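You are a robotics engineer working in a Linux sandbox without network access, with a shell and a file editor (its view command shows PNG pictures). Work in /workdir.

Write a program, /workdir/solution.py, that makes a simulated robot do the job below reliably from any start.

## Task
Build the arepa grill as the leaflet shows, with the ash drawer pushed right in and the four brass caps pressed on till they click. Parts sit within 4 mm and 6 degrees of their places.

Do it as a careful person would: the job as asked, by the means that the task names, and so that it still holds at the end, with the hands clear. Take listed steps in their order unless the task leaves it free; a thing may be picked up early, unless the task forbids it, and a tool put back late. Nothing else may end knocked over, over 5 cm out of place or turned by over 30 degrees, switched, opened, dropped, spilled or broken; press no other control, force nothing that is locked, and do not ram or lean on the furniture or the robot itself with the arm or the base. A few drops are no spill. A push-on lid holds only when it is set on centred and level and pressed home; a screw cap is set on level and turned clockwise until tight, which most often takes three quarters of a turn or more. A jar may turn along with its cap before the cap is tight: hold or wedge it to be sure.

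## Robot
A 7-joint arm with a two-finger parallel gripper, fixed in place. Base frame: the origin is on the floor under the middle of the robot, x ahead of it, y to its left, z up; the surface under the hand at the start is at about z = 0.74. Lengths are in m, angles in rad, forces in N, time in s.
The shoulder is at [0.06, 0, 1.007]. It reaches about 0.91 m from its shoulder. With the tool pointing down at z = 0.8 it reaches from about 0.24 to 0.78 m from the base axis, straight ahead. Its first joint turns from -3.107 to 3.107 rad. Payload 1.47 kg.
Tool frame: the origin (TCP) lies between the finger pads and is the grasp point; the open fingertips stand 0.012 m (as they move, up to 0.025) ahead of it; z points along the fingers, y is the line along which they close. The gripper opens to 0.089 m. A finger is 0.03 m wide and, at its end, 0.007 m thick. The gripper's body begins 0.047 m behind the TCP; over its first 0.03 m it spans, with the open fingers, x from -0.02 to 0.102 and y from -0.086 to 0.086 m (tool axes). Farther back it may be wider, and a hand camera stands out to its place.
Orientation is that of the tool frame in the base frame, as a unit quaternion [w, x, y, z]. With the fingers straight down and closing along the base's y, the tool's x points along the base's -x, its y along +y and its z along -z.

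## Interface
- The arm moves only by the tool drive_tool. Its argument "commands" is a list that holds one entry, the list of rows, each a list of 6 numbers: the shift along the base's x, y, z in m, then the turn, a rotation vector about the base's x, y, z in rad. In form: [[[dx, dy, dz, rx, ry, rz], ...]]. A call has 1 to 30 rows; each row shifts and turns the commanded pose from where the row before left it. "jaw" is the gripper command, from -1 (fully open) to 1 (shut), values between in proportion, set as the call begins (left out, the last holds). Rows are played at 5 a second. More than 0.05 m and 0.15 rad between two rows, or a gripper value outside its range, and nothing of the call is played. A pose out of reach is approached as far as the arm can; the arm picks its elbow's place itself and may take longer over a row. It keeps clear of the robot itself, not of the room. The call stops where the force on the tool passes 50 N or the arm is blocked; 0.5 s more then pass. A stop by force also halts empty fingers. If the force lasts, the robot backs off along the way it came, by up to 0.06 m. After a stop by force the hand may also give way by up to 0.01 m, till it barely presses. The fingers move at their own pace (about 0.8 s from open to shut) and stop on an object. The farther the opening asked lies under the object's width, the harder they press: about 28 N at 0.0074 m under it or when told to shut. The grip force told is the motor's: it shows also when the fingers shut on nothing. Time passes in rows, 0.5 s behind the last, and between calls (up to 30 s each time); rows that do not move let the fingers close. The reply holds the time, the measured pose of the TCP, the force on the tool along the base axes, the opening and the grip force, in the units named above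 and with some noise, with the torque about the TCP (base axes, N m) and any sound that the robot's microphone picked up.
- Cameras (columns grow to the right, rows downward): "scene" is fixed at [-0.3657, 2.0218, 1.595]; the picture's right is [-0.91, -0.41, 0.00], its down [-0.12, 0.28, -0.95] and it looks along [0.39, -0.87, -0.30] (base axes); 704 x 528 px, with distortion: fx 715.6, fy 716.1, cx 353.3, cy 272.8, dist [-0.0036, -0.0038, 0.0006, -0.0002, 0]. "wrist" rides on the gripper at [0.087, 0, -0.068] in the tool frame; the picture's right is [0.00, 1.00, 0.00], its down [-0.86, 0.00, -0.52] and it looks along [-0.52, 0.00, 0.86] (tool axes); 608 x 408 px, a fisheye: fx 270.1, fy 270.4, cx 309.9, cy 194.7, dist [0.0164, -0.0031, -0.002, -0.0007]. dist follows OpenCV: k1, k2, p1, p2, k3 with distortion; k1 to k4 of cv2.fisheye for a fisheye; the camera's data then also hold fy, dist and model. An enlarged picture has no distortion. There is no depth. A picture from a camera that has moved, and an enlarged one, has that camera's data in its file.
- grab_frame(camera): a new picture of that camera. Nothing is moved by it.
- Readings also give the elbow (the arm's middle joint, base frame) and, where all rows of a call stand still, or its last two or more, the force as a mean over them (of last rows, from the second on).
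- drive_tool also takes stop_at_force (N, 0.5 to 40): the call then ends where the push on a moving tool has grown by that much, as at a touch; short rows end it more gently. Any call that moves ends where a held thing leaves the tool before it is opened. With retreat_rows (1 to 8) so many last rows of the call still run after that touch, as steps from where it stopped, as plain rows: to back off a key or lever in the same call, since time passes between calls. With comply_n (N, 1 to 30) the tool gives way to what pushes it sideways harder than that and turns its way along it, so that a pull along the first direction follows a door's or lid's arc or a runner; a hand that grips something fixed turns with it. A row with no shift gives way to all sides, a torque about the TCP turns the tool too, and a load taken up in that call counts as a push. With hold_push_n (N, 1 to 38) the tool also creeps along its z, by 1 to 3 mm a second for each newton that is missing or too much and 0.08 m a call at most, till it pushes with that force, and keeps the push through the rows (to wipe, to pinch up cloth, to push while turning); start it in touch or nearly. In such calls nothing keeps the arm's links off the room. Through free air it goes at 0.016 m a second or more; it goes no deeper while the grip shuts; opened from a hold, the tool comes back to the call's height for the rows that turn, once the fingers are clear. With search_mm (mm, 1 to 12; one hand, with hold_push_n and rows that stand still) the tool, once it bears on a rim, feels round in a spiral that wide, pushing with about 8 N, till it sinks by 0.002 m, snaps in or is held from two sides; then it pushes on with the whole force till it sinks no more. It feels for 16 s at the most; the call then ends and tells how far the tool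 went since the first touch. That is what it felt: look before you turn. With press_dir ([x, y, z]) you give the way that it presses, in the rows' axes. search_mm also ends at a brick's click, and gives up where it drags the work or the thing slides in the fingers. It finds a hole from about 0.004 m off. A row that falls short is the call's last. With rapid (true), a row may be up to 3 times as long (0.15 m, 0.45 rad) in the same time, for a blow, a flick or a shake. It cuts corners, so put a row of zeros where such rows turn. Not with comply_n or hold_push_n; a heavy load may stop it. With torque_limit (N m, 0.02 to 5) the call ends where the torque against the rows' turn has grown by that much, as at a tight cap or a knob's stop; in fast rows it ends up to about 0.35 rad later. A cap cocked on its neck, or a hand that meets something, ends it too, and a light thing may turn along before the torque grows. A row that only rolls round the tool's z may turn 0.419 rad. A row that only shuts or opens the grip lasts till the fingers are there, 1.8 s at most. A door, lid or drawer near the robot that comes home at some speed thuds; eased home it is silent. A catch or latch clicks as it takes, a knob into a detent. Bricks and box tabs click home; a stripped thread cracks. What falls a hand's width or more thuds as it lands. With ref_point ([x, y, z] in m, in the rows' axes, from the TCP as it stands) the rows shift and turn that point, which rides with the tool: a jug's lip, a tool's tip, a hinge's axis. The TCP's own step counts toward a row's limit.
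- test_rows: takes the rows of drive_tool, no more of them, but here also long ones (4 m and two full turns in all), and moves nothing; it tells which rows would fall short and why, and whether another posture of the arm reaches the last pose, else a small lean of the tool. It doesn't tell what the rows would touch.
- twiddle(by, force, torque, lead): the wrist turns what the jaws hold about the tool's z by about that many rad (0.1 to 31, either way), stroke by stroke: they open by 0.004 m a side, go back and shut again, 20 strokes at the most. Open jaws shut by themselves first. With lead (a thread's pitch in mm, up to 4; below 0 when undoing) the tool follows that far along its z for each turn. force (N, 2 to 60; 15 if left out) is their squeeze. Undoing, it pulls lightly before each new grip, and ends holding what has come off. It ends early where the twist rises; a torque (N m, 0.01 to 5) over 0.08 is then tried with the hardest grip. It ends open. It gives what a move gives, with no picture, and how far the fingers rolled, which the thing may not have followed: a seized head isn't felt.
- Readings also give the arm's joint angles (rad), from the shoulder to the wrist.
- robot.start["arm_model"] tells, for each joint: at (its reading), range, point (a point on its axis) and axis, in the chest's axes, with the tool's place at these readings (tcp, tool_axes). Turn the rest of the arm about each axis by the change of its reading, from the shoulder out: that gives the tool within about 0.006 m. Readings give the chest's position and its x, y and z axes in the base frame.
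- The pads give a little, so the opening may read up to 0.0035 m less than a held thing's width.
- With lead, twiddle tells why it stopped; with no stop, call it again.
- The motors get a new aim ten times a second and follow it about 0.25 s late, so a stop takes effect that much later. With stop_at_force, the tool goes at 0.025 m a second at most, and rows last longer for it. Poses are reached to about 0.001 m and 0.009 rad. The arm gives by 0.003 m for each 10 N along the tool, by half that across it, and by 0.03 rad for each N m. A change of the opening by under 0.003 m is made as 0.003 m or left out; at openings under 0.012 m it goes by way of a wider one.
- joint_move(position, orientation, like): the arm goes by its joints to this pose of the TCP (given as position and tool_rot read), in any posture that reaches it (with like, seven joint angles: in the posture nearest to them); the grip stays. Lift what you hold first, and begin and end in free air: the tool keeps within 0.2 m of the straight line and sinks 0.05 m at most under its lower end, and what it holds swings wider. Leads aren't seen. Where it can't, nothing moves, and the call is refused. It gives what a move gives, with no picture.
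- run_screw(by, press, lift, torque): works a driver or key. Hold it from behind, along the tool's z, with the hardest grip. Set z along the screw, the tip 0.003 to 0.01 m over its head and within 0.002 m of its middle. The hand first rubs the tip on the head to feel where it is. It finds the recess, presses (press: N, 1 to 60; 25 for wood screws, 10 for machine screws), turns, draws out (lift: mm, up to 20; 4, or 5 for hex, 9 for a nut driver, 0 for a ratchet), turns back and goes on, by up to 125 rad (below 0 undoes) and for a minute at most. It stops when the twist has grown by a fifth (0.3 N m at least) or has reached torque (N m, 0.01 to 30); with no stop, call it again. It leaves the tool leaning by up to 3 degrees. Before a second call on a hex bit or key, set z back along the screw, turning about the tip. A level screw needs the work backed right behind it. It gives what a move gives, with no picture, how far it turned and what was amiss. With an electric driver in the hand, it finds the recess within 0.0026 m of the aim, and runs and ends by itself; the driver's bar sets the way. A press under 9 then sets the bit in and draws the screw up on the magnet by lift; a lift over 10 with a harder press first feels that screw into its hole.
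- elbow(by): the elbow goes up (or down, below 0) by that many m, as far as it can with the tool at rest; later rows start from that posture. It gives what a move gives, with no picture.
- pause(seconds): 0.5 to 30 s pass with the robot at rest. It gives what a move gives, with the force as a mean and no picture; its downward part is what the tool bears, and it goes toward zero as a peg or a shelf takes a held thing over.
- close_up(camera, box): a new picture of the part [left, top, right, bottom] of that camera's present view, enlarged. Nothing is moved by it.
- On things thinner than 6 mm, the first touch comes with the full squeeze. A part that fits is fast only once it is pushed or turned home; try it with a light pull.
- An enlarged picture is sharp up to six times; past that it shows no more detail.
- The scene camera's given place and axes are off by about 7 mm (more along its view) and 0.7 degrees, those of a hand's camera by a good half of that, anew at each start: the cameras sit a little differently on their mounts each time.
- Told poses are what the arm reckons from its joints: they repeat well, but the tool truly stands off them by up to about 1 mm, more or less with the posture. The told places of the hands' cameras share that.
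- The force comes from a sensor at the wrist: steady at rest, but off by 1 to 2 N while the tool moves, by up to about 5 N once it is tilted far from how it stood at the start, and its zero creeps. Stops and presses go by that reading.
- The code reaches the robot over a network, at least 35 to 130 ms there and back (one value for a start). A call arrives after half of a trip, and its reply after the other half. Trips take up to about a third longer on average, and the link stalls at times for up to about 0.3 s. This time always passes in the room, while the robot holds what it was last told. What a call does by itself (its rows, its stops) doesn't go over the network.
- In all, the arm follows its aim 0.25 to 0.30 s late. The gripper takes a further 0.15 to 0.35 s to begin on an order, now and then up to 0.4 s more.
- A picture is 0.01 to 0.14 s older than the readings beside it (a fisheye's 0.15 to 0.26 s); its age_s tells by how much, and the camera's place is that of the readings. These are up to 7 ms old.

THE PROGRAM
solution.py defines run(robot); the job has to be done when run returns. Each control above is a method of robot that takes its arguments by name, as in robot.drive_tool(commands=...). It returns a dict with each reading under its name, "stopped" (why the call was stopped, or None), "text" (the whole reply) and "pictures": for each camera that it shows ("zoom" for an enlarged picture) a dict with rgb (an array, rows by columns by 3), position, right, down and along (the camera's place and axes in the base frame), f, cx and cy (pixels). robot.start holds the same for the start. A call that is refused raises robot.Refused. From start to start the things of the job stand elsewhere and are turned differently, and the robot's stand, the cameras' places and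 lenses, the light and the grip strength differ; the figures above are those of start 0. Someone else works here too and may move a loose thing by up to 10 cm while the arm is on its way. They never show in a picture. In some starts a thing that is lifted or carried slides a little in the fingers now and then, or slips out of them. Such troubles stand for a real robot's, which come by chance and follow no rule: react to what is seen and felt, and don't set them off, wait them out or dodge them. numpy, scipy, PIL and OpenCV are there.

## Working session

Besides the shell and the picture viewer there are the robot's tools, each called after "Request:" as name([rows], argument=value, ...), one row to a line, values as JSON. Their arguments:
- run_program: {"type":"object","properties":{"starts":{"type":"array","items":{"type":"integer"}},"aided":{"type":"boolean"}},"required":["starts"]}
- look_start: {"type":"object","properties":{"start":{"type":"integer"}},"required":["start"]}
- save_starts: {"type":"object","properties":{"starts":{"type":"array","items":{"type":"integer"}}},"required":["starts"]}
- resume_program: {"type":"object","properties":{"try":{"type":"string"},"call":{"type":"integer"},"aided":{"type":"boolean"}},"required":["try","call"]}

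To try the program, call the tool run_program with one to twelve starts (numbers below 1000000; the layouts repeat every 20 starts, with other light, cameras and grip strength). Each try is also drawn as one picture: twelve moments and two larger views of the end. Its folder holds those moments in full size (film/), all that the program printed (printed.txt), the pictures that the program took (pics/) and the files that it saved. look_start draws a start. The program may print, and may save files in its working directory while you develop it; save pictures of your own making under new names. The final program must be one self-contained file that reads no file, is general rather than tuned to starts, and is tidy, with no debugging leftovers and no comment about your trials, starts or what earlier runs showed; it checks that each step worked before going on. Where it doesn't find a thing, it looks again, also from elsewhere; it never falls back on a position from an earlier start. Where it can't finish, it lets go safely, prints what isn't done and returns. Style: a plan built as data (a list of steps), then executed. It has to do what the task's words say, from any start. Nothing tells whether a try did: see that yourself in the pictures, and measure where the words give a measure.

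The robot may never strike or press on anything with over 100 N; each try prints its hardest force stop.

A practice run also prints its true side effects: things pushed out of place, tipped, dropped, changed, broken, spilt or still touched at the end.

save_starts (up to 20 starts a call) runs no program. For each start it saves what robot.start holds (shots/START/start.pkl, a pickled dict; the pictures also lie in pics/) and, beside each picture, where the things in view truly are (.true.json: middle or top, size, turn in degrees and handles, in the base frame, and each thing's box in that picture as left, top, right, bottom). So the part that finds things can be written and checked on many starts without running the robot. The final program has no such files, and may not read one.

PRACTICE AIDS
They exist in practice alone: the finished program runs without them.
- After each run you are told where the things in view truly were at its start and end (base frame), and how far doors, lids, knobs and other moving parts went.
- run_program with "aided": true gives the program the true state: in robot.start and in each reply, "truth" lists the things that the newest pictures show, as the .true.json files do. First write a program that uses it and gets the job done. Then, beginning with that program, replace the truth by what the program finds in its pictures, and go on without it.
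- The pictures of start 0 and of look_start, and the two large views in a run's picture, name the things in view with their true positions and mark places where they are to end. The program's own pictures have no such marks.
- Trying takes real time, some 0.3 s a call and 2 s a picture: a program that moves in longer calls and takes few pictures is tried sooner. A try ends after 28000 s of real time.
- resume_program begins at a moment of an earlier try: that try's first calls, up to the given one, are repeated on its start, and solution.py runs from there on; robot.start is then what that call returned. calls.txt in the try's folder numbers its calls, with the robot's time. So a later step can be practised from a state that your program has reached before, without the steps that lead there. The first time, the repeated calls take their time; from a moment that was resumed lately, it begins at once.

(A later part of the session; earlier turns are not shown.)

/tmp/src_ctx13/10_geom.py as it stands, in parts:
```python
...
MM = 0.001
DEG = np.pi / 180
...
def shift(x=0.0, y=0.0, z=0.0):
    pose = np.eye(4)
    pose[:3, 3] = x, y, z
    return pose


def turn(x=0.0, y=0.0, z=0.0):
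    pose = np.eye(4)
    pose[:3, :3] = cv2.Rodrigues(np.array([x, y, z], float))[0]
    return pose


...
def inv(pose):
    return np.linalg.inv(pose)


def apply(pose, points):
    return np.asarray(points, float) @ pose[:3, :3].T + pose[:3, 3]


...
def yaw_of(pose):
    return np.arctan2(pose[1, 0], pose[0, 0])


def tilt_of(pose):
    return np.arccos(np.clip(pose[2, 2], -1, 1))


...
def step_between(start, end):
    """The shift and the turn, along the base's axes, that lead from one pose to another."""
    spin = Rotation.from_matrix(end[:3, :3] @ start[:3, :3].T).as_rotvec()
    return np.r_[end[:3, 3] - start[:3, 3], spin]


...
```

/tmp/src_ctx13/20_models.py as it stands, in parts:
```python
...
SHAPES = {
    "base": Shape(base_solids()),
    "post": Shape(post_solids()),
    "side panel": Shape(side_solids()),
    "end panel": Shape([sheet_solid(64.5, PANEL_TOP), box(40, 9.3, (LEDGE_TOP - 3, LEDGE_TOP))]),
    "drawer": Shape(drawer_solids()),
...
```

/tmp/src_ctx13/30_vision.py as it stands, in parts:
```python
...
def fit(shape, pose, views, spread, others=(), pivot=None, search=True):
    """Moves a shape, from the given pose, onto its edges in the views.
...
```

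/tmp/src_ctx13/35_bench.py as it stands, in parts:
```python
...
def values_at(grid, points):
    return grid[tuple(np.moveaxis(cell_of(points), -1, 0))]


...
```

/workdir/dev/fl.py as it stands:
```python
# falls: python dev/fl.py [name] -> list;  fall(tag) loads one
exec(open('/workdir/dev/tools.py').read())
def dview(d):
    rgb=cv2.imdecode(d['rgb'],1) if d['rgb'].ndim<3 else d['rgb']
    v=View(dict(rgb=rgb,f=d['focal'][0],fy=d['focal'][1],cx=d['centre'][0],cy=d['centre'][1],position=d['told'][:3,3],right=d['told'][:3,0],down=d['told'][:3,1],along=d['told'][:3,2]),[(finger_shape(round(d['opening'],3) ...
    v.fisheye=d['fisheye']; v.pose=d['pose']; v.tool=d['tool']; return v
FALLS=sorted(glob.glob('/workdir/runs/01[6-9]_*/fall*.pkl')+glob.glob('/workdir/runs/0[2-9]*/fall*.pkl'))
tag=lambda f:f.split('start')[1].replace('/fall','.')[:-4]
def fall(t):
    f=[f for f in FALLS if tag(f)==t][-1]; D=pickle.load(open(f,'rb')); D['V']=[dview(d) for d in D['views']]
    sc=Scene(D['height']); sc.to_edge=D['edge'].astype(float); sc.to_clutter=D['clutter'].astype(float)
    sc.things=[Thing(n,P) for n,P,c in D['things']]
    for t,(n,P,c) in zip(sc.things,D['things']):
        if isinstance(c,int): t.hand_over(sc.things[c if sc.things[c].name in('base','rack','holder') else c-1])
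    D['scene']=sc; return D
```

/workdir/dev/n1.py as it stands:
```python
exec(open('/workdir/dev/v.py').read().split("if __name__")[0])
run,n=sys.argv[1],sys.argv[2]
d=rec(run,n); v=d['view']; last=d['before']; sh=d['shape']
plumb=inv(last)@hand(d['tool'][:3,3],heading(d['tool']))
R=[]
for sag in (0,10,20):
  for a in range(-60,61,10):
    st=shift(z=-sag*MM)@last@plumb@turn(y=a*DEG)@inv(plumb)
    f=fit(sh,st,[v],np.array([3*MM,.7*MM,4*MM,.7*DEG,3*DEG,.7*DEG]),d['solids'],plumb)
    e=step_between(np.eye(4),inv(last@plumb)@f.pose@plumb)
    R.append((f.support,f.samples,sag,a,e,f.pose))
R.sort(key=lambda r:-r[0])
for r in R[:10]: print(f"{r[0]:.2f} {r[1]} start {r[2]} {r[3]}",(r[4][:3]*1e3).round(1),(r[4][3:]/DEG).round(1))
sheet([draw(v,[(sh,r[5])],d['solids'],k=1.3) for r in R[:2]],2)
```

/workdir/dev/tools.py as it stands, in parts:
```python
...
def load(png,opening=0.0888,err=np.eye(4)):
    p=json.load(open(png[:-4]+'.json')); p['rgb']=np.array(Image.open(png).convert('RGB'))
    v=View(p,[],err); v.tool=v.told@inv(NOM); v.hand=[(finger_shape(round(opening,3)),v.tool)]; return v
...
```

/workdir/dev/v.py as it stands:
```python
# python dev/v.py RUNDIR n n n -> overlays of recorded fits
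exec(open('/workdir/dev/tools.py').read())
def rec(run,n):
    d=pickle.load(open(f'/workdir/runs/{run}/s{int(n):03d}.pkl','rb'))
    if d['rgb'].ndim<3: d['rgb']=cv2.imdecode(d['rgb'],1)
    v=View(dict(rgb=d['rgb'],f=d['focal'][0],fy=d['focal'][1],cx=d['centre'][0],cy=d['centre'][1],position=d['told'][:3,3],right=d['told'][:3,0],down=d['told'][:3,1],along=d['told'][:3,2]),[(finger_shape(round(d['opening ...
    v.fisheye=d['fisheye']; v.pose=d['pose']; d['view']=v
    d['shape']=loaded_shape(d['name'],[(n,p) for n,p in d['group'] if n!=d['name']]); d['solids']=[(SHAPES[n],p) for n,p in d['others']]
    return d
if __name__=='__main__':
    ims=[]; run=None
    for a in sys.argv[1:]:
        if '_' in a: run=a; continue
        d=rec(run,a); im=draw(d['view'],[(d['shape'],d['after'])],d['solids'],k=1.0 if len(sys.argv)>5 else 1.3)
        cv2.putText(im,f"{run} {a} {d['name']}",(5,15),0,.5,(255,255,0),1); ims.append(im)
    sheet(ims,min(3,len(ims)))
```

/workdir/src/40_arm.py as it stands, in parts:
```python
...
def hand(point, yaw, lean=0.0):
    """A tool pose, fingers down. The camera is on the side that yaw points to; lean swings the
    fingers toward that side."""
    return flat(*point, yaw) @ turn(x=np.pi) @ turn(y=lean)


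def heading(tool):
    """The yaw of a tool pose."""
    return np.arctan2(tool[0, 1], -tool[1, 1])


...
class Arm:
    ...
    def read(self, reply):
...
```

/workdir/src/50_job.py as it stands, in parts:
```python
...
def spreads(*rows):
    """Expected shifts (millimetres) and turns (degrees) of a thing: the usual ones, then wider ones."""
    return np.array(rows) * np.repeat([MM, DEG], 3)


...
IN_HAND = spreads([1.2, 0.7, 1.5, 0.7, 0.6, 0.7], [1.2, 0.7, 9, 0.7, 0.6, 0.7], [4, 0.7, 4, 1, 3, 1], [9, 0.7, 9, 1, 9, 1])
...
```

View /workdir/pics/m.png

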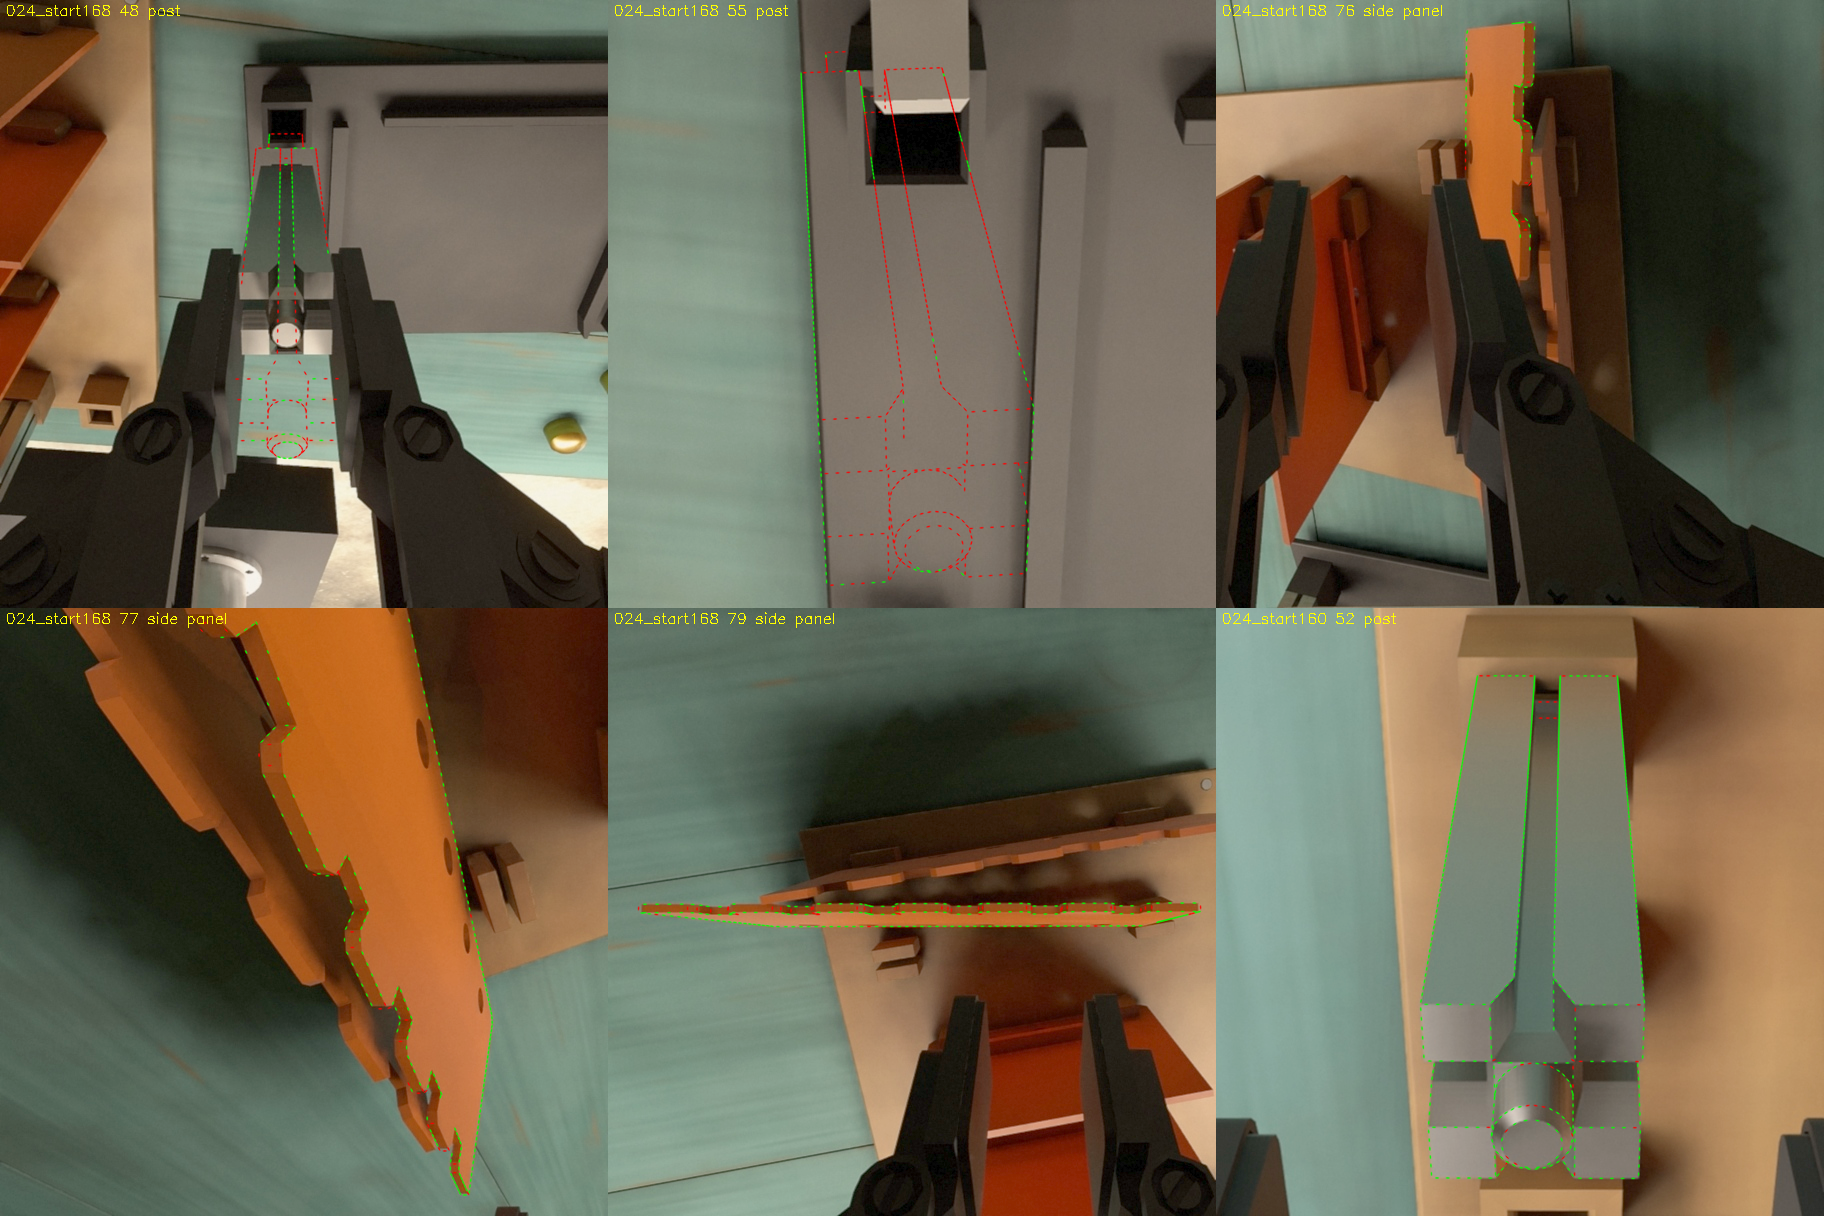

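```bash
cd /workdir && cat > dev/n2.py <<'E'
# all recorded first in-hand views of posts/panels: nominal support, and grid search results -> data/inhand.pkl
exec(open('/workdir/dev/v.py').read().split("if __name__")[0])
import re,glob,time
from multiprocessing import Pool
J=[]
for f in sorted(glob.glob('/workdir/runs/0[12]*/printed.txt')):
    if int(f[14:17])<19: continue
    L=open(f).read().split('\n'); lastc=None
    for i,l in enumerate(L):
        m=re.search(r's(\d+) c(\d+) (post|.* panel) \(held\) sup ([\d.]+)',l)
        if m and m[2]!=lastc:
            lastc=m[2]; t=re.search(r'vs truth \[(.*?)\].*tilt (\d+)',l)
            nxt=next((x for x in L[i+1:] if not x.startswith(('  s','    c'))),'')
            J.append((f[14:-12],int(m[1]),m[3],float(m[4]),t and np.array(t[1].split(),float),t and int(t[2]),nxt[:40]))
if __name__=='__main__':
    pickle.dump(J,open('/workdir/data/inhand.pkl','wb'))
    for n in ('post','side panel','end panel'):
        s=np.array([j[3] for j in J if j[2]==n]); print(n,len(s),np.percentile(s,[2,5,10,25,50,75]).round(2))
    for j in J:
        if j[3]<.72: print(j[0],j[1],j[2],j[3],j[4] if j[4] is None else j[4].round(),j[5],j[6])
E
OMP_NUM_THREADS=1 python dev/n2.py | cut -c1-130; sed -i 's/for sag in (0,10,20):/for sag in (0,10,20,30,38):/' dev/n1.py;  OMP_NUM_THREADS=1 python dev/n1.py 024_start168 48 | head -4
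```

```text
post 199 [0.52 0.6  0.8  0.84 0.88 0.9 ]
side panel 103 [0.37 0.38 0.49 0.7  0.75 0.77]
end panel 64 [0.62 0.68 0.83 0.89 0.92 0.93]
019_start101 68 post 0.37 None None post 4 of 4: the post did not go down
019_start101 70 post 0.37 None None post 4 of 4: the post is not seen in the
019_start103 61 side panel 0.7 None None   let go at [0.1 70.5 34.7] F[-0.4 -0.3 
019_start92 42 side panel 0.7 None None   let go at [-1.1 69.6 35.7] F[-0.3 2.5 
019_start93 65 side panel 0.62 None None   let go at [0.3 -67.6 31.9] F[-1.5 -2.9
019_start96 42 post 0.57 None None   let go at [-105.0 -69.4 13.9] F[-0.8 0
019_start96 51 side panel 0.67 None None   let go at [0.0 70.4 34.8] F[-0.8 -0.1 
019_start96 55 side panel 0.7 None None   let go at [0.6 -69.2 36.5] F[-0.3 -0.2
019_start98 94 side panel 0.51 None None   let go at [0.1 -68.8 34.0] F[-0.2 -0.3
020_start120 44 post 0.6 [ 0. -1.  0.] 0   let go at [-105.2 -70.5 13.9] F[-0.9 0
020_start120 48 post 0.57 [-0. -0. 17.] 0 post 4 of 4: the post did not go down
020_start120 50 post 0.53 [ 0. -0. -0.] 0   let go at [104.5 -70.0 13.7] F[-1.2 0.
020_start122 35 post 0.53 [-0. -1. 18.] 0 post 2 of 4: the post did not go down
020_start122 37 post 0.56 [-0. -0. 19.] 1 post 2 of 4: the post did not go down
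020_start122 52 side panel 0.38 [-1. -0. 11.] 1   let go at [-0.8 71.3 44.9] F[-0.4 1.3 
020_start122 62 end panel 0.71 [ 5.  1. -1.] 5 end panel 1 of 2: the end panel did not 
020_start122 64 end panel 0.6 [ 0. -1.  0.] 13   let go at [-105.3 0.6 37.4] F[0.8 0.8 
020_start124 47 side panel 0.47 [  2.   9. -53.] 45   let go at [0.6 69.9 27.1] F[0.0 0.0 -3
020_start128 70 side panel 0.38 [  4.  -9. -58.] 44 side panel 1 of 2: the side panel is not
020_start128 71 side panel 0.41 [  1.  -2. -48.] 45 side panel 1 of 2: the side panel is not
020_start128 72 side panel 0.42 [  2.  -5. -49.] 45 side panel 1 of 2: the side panel is not
020_start128 73 side panel 0.36 [  5. -14. -56.] 45 side panel 1 of 2: the side panel is not
020_start129 70 side panel 0.59 [  4.   8. -42.] 32   let go at [-0.1 70.4 40.5] F[0.5 0.0 -
020_start133 70 side panel 0.49 [-0.  0.  0.] 3 side panel 2 of 2: the side panel slippe
023_start143 71 end panel 0.68 [0. 0. 1.] 1   let go at [-104.7 0.2 34.1] F[-1.1 -1.
023_start146 81 side panel 0.57 [-0. -1. -0.] 4   let go at [0.5 -70.2 33.9] F[1.0 1.9 -
023_start147 49 side panel 0.37 [-0. -9. 11.] 19 side panel 2 of 2: the side panel is not
023_start147 50 side panel 0.37 [10. -8. 16.] 12 side panel 2 of 2: the side panel is not
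023_start147 51 side panel 0.38 [ 7. -8. 14.] 12 side panel 2 of 2: the side panel is not
023_start147 54 side panel 0.63 [-1.  0. -0.] 2   let go at [1.4 -68.2 34.0] F[-0.1 -0.1
023_start153 65 side panel 0.52 [-0.  1. -0.] 2 side panel 2 of 2: the side panel did no
023_start153 67 side panel 0.42 [ -8. -13.   2.] 5   let go at [1.2 -70.5 26.5] F[-0.1 -0.3
023_start153 80 end panel 0.68 [-0.  0. -0.] 0   let go at [-104.7 0.6 33.9] F[-0.8 -0.
023_start155 67 side panel 0.67 [ 2.  0. -1.] 2 side panel 2 of 2: the side panel did no
023_start155 69 side panel 0.61 [0. 0. 0.] 4   let go at [0.1 -69.9 34.5] F[-0.3 -0.2
024_start160 62 side panel 0.67 None None   let go at [0.7 -69.8 33.5] F[-0.7 -0.8
024_start162 28 post 0.59 None None   let go at [105.2 70.6 14.8] F[-0.1 0.3
024_start165 78 side panel 0.62 None None   let go at [0.0 70.7 34.5] F[-0.3 -0.7 
024_start165 84 side panel 0.71 None None   let go at [0.4 -70.5 33.7] F[-0.2 -0.4
024_start167 60 side panel 0.67 None None   let go at [-0.9 -69.7 38.2] F[-0.6 0.1
024_start168 48 post 0.36 None None post 1 of 4: the post is not seen in the
024_start168 51 post 0.38 None None   let go at [-103.8 72.7 14.5] F[1.5 -0.
024_start170 48 side panel 0.67 None None   let go at [1.2 70.0 35.0] F[2.5 -2.0 -
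024_start171 64 end panel 0.55 None None end panel 1 of 2: the end panel did not 
0.85 210 start 30 -10 [-1.7  0.1 26.7] [ -0.5 -14.8  -0.2]
0.85 210 start 30 -20 [-1.5  0.1 26.6] [ -0.5 -14.9  -0.1]
0.85 210 start 20 -20 [-1.7  0.1 26.8] [ -0.5 -14.8  -0.1]
0.80 185 start 20 -30 [-1.2  0.1 25.9] [ -0.5 -15.9   0. ]
```

```bash
cd /workdir && sed -n '/c179 /,+0p' runs/024_start168/printed.txt | head -1; python - <<'E'
import re
t=open('/workdir/runs/024_start168/texts.txt').read()
for b in re.split(r'(?m)^--',t)[1:]:
    n=int(b.split()[0])
    if 174<=n<=180:
        g=lambda k:(re.search(k+r': (.*)',b) or [0,''])[1]
        print(n,b.split('\n')[0][4:70],g('position'),g('wrist_force'),g('wrist_torque'),'w',g('grip_width'),g('finger_force'))
E
```

```text
  s48 c179 post (held) sup 0.36>0.35>0.39>0.41/216 UNSEEN d[-5.9 0.2 7.6][-0.3 1.0 0.1]
174 drive_tool {} [0.3846, 0.0781, 0.9132] [0.1, 0.0, 0.3] [0.0, 0.01, 0.0] w 0.0417 0.0
175 drive_tool {'stop_at_force': 8} [0.3843, 0.0779, 0.8547] [0.2, 0.2, 0.4] [-0.03, 0.03, 0.0] w 0.0417 0.0
176 drive_tool {'jaw': 1.0} [0.3846, 0.078, 0.8548] [-0.1, 0.0, 0.6] [0.02, 0.09, 0.0] w 0.0219 27.8
177 drive_tool {'stop_at_force': 30} [0.3847, 0.0783, 0.8809] [0.7, 0.7, 2.2] [-0.04, -0.04, 0.0] w 0.0219 27.8
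178 drive_tool {} [0.6164, -0.0186, 0.8977] [0.2, 0.2, -0.9] [-0.01, 0.02, -0.01] w 0.0219 27.8
179 close_up {'camera': 'wrist', 'box': [186, 107, 447, 381]}    w  
180 drive_tool {} [0.6155, -0.0194, 0.8968] [0.1, 0.4, -1.0] [-0.05, 0.01, -0.01] w 0.0219 27.5
```

View /workdir/pics/m.png

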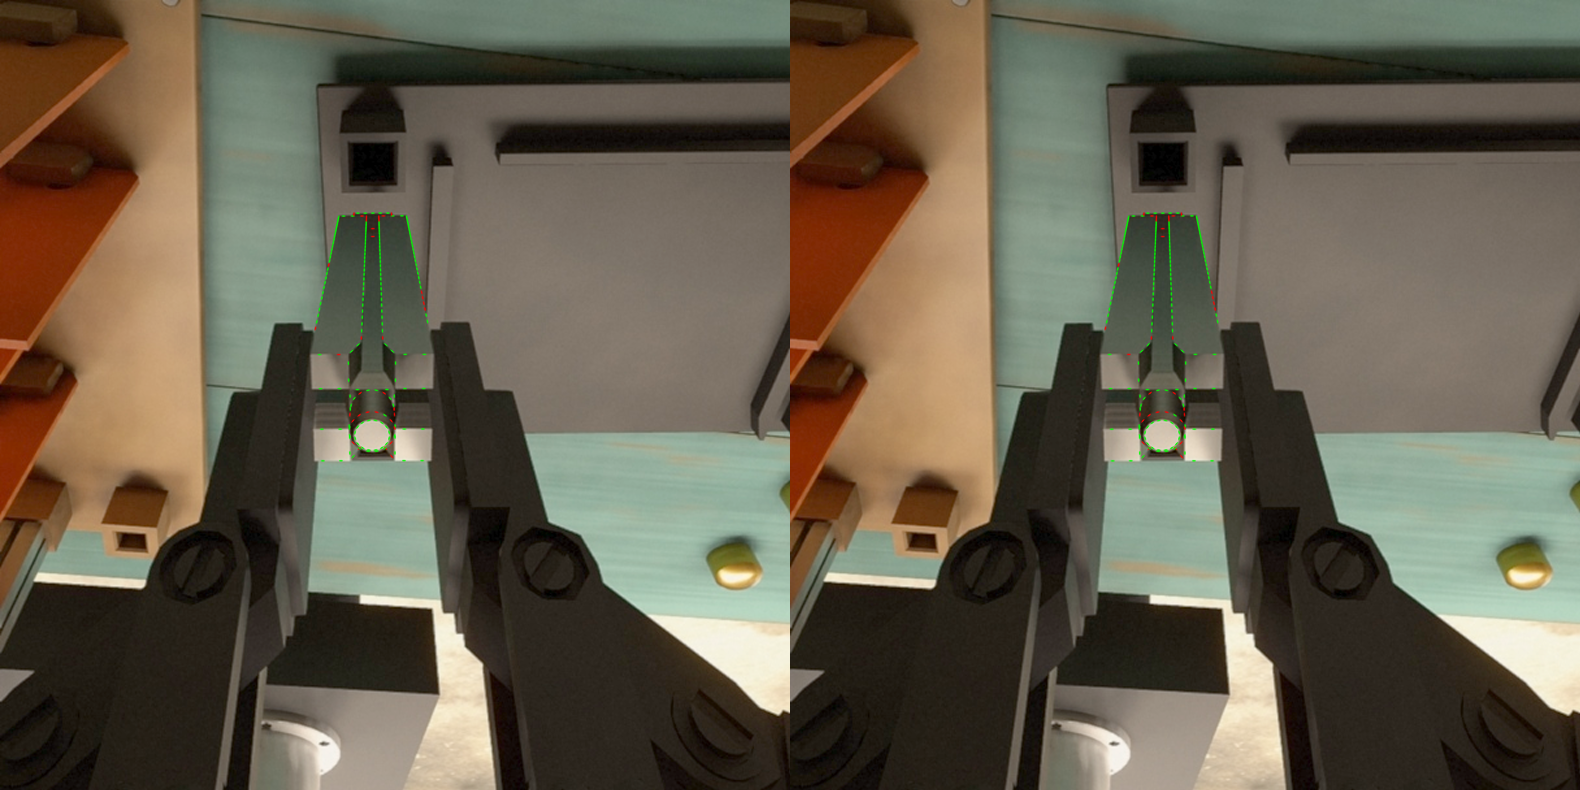

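```bash
cd /workdir && cat > dev/n3.py <<'E'
exec(open('/workdir/dev/v.py').read().split("if __name__")[0])
from multiprocessing import Pool
J=pickle.load(open('/workdir/data/inhand.pkl','rb'))
J=[j for i,j in enumerate(J) if j[3]<.8 or i%4==0]
def one(j):
    d=rec(j[0],j[1]); v=d['view']; last=d['before']; sh=d['shape']
    plumb=inv(last)@hand(d['tool'][:3,3],heading(d['tool'])); R=[]
    f=fit(sh,last,[v],IN_HAND[0],d['solids'],plumb); R.append((None,None,f))
    for sag in (0,10,20,30):
      for a in (0,10,-10,20,-20,32,-32,44,-44):
        st=shift(z=-sag*MM)@last@plumb@turn(y=a*DEG)@inv(plumb)
        R.append((sag,a,fit(sh,st,[v],spreads([1.5,.7,4,.7,3 if a else .6,.7])[0],d['solids'],plumb)))
    true=None if j[4] is None else apply(d['after'],sh.middle)-j[4]*1e-3
    return j,[(s,a,tuple(f)) for s,a,f in R],true,last,plumb
if __name__=='__main__':
    with Pool(2) as P: pickle.dump(P.map(one,J,4),open('/workdir/data/inhand2.pkl','wb'))
    print(len(J))
E
time OMP_NUM_THREADS=1 python dev/n3.py
```

```text
182
real	2m55.550s
user	5m31.733s
sys	0m11.893s
```

```bash
cd /workdir && cat > dev/n4.py <<'E'
exec(open('/workdir/dev/tools.py').read())
D=pickle.load(open('/workdir/data/inhand2.pkl','rb'))
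for j,R,true,last,plumb in D:
    sh=SHAPES[j[2]]
    def desc(r):
        e=step_between(np.eye(4),inv(last@plumb)@r[2][0]@plumb)
        s=f"{r[2][1]:.2f}/{r[2][2]} x{e[0]*1e3:.0f} z{e[2]*1e3:.0f} p{e[4]/DEG:.0f}"
        if true is not None: s+=f" E{np.linalg.norm(apply(r[2][0],sh.middle)-true)*1e3:.0f} t{tilt_of(r[2][0])/DEG:.0f}"
        return s
    n=R[0]; b=max(R,key=lambda r:r[2][1]); c=max(R,key=lambda r:(r[2][1]-.3)*r[2][2])
    diff=lambda r:np.abs(apply(r[2][0],sh.corners)-apply(n[2][0],sh.corners)).max()>4*MM
    if (diff(b) or diff(c)) and (b[2][1]>n[2][1]+.03 or diff(c)): print(j[0].replace('_start','.'),j[1],j[2][:4],'' if j[5] is None else f't{j[5]}','| N',desc(n),'| S',desc(b),'| C',desc(c) if c is not b else '=','|','ok' if 'let go' in j[6] else 'BAD')
E
OMP_NUM_THREADS=1 python dev/n4.py
```

```text
019.100 57 side  | N 0.74/86 x-0 z-1 p0 | S 0.75/86 x-0 z-0 p0 | C 0.71/99 x-1 z9 p14 | ok
019.101 68 post  | N 0.36/233 x-2 z-2 p-1 | S 0.88/206 x-5 z29 p-13 | C = | BAD
019.101 70 post  | N 0.36/245 x-0 z-0 p-1 | S 0.87/129 x3 z22 p-16 | C = | BAD
019.101 86 end   | N 0.96/84 x1 z0 p0 | S 0.97/86 x1 z-0 p0 | C 0.94/97 x-1 z2 p4 | ok
019.103 69 end   | N 0.92/113 x-1 z-0 p0 | S 0.92/113 x-1 z-0 p0 | C 0.89/125 x-1 z1 p3 | ok
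019.92 42 side  | N 0.70/92 x1 z-1 p0 | S 0.78/17 x2 z10 p44 | C 0.76/91 x1 z5 p7 | ok
019.92 46 side  | N 0.76/99 x1 z-1 p1 | S 0.79/99 x1 z4 p7 | C = | ok
019.92 54 end   | N 0.89/92 x1 z-3 p0 | S 0.89/96 x2 z-4 p0 | C 0.83/122 x-2 z-2 p6 | ok
019.95 70 end   | N 0.88/73 x-1 z-1 p0 | S 0.91/73 x-1 z-1 p-0 | C 0.86/88 x-1 z2 p13 | ok
019.96 42 post  | N 0.56/232 x-0 z-0 p0 | S 0.87/230 x0 z10 p-0 | C 0.87/232 x-0 z11 p-0 | ok
019.96 51 side  | N 0.67/98 x1 z-1 p1 | S 0.70/88 x0 z4 p7 | C 0.67/98 x0 z0 p0 | ok
019.96 63 end   | N 0.91/85 x-0 z-0 p-0 | S 0.92/83 x-0 z-0 p-0 | C 0.88/115 x-3 z3 p5 | ok
019.97 53 side  | N 0.74/104 x-0 z-1 p-0 | S 0.77/98 x1 z8 p7 | C 0.75/104 x-0 z1 p4 | ok
019.97 57 side  | N 0.73/105 x-0 z-1 p0 | S 0.79/106 x-1 z-1 p3 | C = | ok
019.97 65 end   | N 0.95/90 x-0 z-1 p-0 | S 0.95/91 x-0 z-1 p0 | C 0.90/104 x-1 z-0 p4 | ok
019.98 90 side  | N 0.76/106 x0 z-0 p0 | S 0.77/103 x1 z0 p-5 | C 0.77/112 x-2 z10 p10 | ok
019.98 94 side  | N 0.51/233 x2 z-0 p-1 | S 0.62/121 x3 z17 p-17 | C 0.53/229 x2 z-2 p-1 | ok
019.99 46 side  | N 0.72/101 x1 z-1 p-0 | S 0.74/105 x-0 z3 p4 | C = | ok
019.99 58 end   | N 0.92/79 x1 z0 p0 | S 0.92/79 x1 z0 p0 | C 0.83/102 x-0 z2 p8 | ok
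020.120 44 post t0 | N 0.60/213 x-0 z-0 p-0 E9 t0 | S 0.89/215 x-0 z9 p0 E1 t0 | C = | ok
020.120 48 post t0 | N 0.57/231 x1 z-1 p0 E17 t0 | S 0.91/233 x1 z17 p0 E1 t0 | C 0.91/234 x1 z17 p0 E1 t0 | BAD
020.120 50 post t0 | N 0.53/212 x-0 z1 p-0 E16 t0 | S 0.90/216 x-0 z18 p-0 E0 t0 | C 0.90/217 x-0 z18 p-0 E0 t0 | ok
020.122 35 post t0 | N 0.53/236 x0 z0 p-0 E18 t0 | S 0.86/233 x-0 z18 p-0 E1 t0 | C = | BAD
020.122 37 post t1 | N 0.56/237 x-0 z-1 p0 E19 t0 | S 0.86/235 x-0 z18 p0 E1 t0 | C = | BAD
020.122 52 side t1 | N 0.42/103 x-2 z2 p0 E25 t0 | S 0.78/80 x0 z28 p0 E2 t0 | C 0.76/86 x-1 z24 p6 E5 t6 | ok
020.122 62 end  t5 | N 0.71/96 x1 z-2 p0 E6 t1 | S 0.92/89 x3 z-8 p-6 E1 t6 | C 0.84/107 x1 z-7 p2 E4 t2 | BAD
020.122 64 end  t13 | N 0.61/86 x1 z0 p-0 E12 t1 | S 0.92/89 x2 z-10 p-8 E2 t8 | C = | ok
020.123 38 side t0 | N 0.73/86 x1 z-1 p-0 E1 t0 | S 0.77/94 x-0 z5 p6 E6 t6 | C = | ok
020.124 47 side t45 | N 0.48/76 x1 z-0 p0 E54 t2 | S 0.56/114 x-3 z16 p41 E66 t41 | C = | ok
020.126 58 side t0 | N 0.72/104 x1 z1 p0 E1 t1 | S 0.73/106 x1 z0 p0 E1 t1 | C 0.71/114 x2 z-5 p-5 E6 t5 | ok
020.128 70 side t44 | N 0.39/101 x0 z-1 p-0 E56 t1 | S 0.58/65 x1 z7 p-45 E64 t44 | C 0.49/102 x0 z28 p34 E90 t35 | BAD
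020.128 71 side t45 | N 0.42/121 x1 z-0 p-0 E56 t0 | S 0.57/92 x-3 z5 p43 E75 t43 | C = | BAD
020.128 72 side t45 | N 0.42/118 x0 z-1 p-0 E56 t0 | S 0.50/120 x-0 z4 p10 E63 t10 | C = | BAD
020.128 73 side t45 | N 0.36/113 x0 z-1 p-0 E56 t0 | S 0.56/103 x-2 z8 p41 E77 t41 | C = | BAD
020.129 70 side t32 | N 0.59/72 x0 z0 p-0 E43 t0 | S 0.77/53 x-0 z1 p-31 E45 t31 | C = | ok
020.133 70 side t3 | N 0.48/224 x2 z1 p-1 E4 t2 | S 0.52/117 x4 z16 p-17 E25 t17 | C 0.50/222 x3 z7 p-1 E8 t1 | BAD
023.143 71 end  t1 | N 0.68/77 x1 z2 p0 E1 t1 | S 0.76/82 x3 z10 p-13 E6 t13 | C 0.75/86 x3 z10 p-14 E7 t14 | ok
023.145 57 side t0 | N 0.74/92 x0 z0 p0 E1 t0 | S 0.77/94 x-1 z4 p3 E5 t4 | C = | ok
023.145 63 end  t0 | N 0.88/89 x0 z-1 p0 E1 t0 | S 0.92/91 x0 z-1 p0 E2 t0 | C 0.90/105 x-1 z1 p5 E3 t5 | ok
023.146 73 side t0 | N 0.71/95 x0 z0 p0 E0 t0 | S 0.74/98 x-0 z5 p4 E4 t4 | C = | BAD
023.146 75 side t1 | N 0.73/92 x1 z0 p-0 E1 t0 | S 0.76/95 x-0 z5 p5 E5 t5 | C = | ok
023.146 87 end  t4 | N 0.71/81 x2 z2 p0 E2 t0 | S 0.82/81 x2 z2 p0 E3 t0 | C 0.69/113 x-5 z-3 p15 E8 t15 | ok
023.147 50 side t12 | N 0.38/203 x1 z1 p0 E15 t1 | S 0.40/191 x-1 z-2 p3 E18 t3 | C = | BAD
023.147 62 end  t0 | N 0.87/98 x1 z-0 p-0 E1 t1 | S 0.90/95 x0 z0 p-0 E1 t0 | C 0.88/107 x-1 z1 p3 E1 t3 | ok
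023.149 43 side t0 | N 0.72/103 x0 z-2 p0 E3 t0 | S 0.77/100 x1 z-5 p-5 E7 t5 | C 0.76/104 x-0 z2 p0 E2 t0 | BAD
023.153 65 side t2 | N 0.50/227 x3 z-1 p-1 E1 t1 | S 0.61/116 x3 z19 p-17 E27 t17 | C 0.56/221 x3 z6 p-0 E7 t1 | BAD
023.153 67 side t5 | N 0.40/216 x-0 z0 p-1 E11 t1 | S 0.62/115 x0 z9 p-14 E21 t14 | C 0.52/208 x-4 z15 p0 E18 t1 | ok
023.153 80 end  t0 | N 0.68/75 x1 z-0 p0 E1 t0 | S 0.78/80 x3 z7 p-14 E8 t13 | C 0.75/110 x-5 z-8 p23 E8 t23 | ok
023.158 79 end  t0 | N 0.92/104 x0 z-2 p-0 E2 t0 | S 0.92/105 x0 z-1 p-0 E2 t0 | C 0.89/125 x-2 z0 p4 E3 t4 | ok
024.160 62 side  | N 0.66/86 x0 z-0 p-0 | S 0.66/86 x0 z-0 p-0 | C 0.62/101 x1 z10 p14 | ok
024.161 67 side  | N 0.73/92 x1 z-1 p0 | S 0.73/92 x1 z-1 p0 | C 0.72/104 x0 z18 p18 | ok
024.162 28 post  | N 0.59/232 x0 z-0 p-1 | S 0.89/224 x0 z10 p-0 | C = | ok
024.162 52 end   | N 0.92/111 x1 z-2 p0 | S 0.93/109 x2 z-2 p-0 | C 0.90/127 x-0 z-1 p4 | ok
024.163 75 end   | N 0.93/88 x1 z-0 p0 | S 0.93/85 x1 z0 p0 | C 0.89/102 x-1 z1 p4 | ok
024.164 45 side  | N 0.72/110 x1 z-2 p0 | S 0.84/14 x-2 z2 p43 | C 0.82/103 x0 z3 p5 | ok
024.164 49 side  | N 0.70/104 x-1 z-2 p-0 | S 0.81/104 x0 z1 p4 | C = | ok
024.164 57 end   | N 0.91/99 x1 z-2 p0 | S 0.91/112 x-1 z-1 p4 | C = | ok
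024.165 78 side  | N 0.60/103 x0 z0 p-0 | S 0.73/25 x-1 z29 p45 | C 0.69/96 x2 z1 p8 | ok
024.165 84 side  | N 0.71/96 x1 z0 p-0 | S 0.74/112 x1 z10 p7 | C = | ok
024.165 94 end   | N 0.92/96 x1 z-0 p0 | S 0.92/96 x1 z-0 p0 | C 0.78/129 x-1 z0 p9 | ok
024.166 63 side  | N 0.76/99 x0 z-1 p0 | S 0.78/103 x1 z7 p7 | C = | ok
024.166 67 side  | N 0.77/85 x0 z-1 p0 | S 0.78/92 x1 z4 p7 | C = | ok
024.166 75 end   | N 0.93/85 x1 z-2 p-1 | S 0.93/85 x1 z-1 p-0 | C 0.89/104 x-2 z1 p4 | ok
024.167 60 side  | N 0.67/94 x-0 z-3 p0 | S 0.77/91 x2 z2 p6 | C = | ok
024.167 70 end   | N 0.89/94 x0 z-0 p0 | S 0.91/107 x-1 z-1 p4 | C = | ok
024.168 48 post  | N 0.35/219 x-1 z1 p-0 | S 0.85/209 x-2 z27 p-15 | C = | BAD
024.168 51 post  | N 0.39/219 x-1 z0 p0 | S 0.86/209 x-1 z26 p-15 | C = | ok
024.170 54 side  | N 0.75/101 x-1 z-1 p-0 | S 0.76/101 x-1 z-0 p0 | C 0.76/109 x1 z5 p-5 | ok
024.171 56 side  | N 0.74/101 x-1 z-0 p0 | S 0.77/103 x0 z4 p5 | C = | ok
024.171 64 end   | N 0.54/90 x-0 z0 p0 | S 0.88/124 x3 z34 p20 | C = | BAD
```

```bash
cd /workdir && cat dev/st.py; cat > /tmp/a.py <<'E'
exec(open('/workdir/dev/st.py').read())
d=pickle.load(open('/workdir/runs/024_start171/state_0268.pkl','rb'))
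for p in [(.39,-.03),(.35,-.03),(.39,-.1),(.45,-.03)]: print(p,values_at(d['edge'].astype(float),np.array(p)))
print([(n,np.round(P[:3,3],3).tolist(),round(yaw_of(P)/DEG)) for n,P,c in d['things'] if n in('base','end panel','rack','drawer','grate','holder')])
E
OMP_NUM_THREADS=1 python /tmp/a.py; ls runs/024_start171/film; python -c "
import cv2
im=cv2.imread('/workdir/runs/024_start171/film.png'); print(im.shape); h=im.shape[0]; cv2.imwrite('/workdir/pics/m.png',im[int(h*.55):])"
```

```text
# st('017_start60',604) -> scene of a state dump; plan(scene) draws it from above
exec(open('/workdir/dev/fl.py').read())
def st(run,call=None):
    f=sorted(glob.glob(f'/workdir/runs/{run}/state_*.pkl'))[-1] if call is None else f'/workdir/runs/{run}/state_{call:04d}.pkl'
    D=pickle.load(open(f,'rb')); sc=Scene(D['height']); sc.to_edge=D['edge'].astype(float); sc.to_clutter=D['clutter'].astype(float)
    sc.things=[Thing(n,P) for n,P,c in D['things']]
    for t,(n,P,c) in zip(sc.things,D['things']):
        if isinstance(c,int): t.hand_over(sc.things[c])
    sc.fitted=[sc.things[i] for i in D['fitted']]; sc.base=sc.named('base')[0]; sc.D=D; return sc
def plan(sc,k=1):
    r=sc.relief([]); im=np.dstack([np.clip(60+r*1400,0,255)]*3).astype(np.uint8); im[sc.to_edge<0]//=3; im[sc.to_clutter<0,2]=0
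    return cv2.resize(im[::-1,::-1],None,fx=k,fy=k,interpolation=0)
(0.39, -0.03) 0.052490234375
(0.35, -0.03) 0.0124969482421875
(0.39, -0.1) 0.052490234375
(0.45, -0.03) 0.11248779296875
[('base', [0.588, 0.027, 0.74], -63), ('rack', [0.559, 0.309, 0.74], 0), ('end panel', [0.39, -0.03, 0.741], 87), ('end panel', [0.585, 0.315, 0.75], 90), ('grate', [0.671, -0.211, 0.74], 29), ('drawer', [0.791, -0.434, 0.74], 86), ('holder', [0.468, -0.367, 0.74], 0)]
00_0s.png
01_39s.png
02_97s.png
03_143s.png
04_204s.png
05_283s.png
06_448s.png
07_633s.png
08_798s.png
09_935s.png
10_1160s.png
11_1294s.png
(1000, 1280, 3)
```

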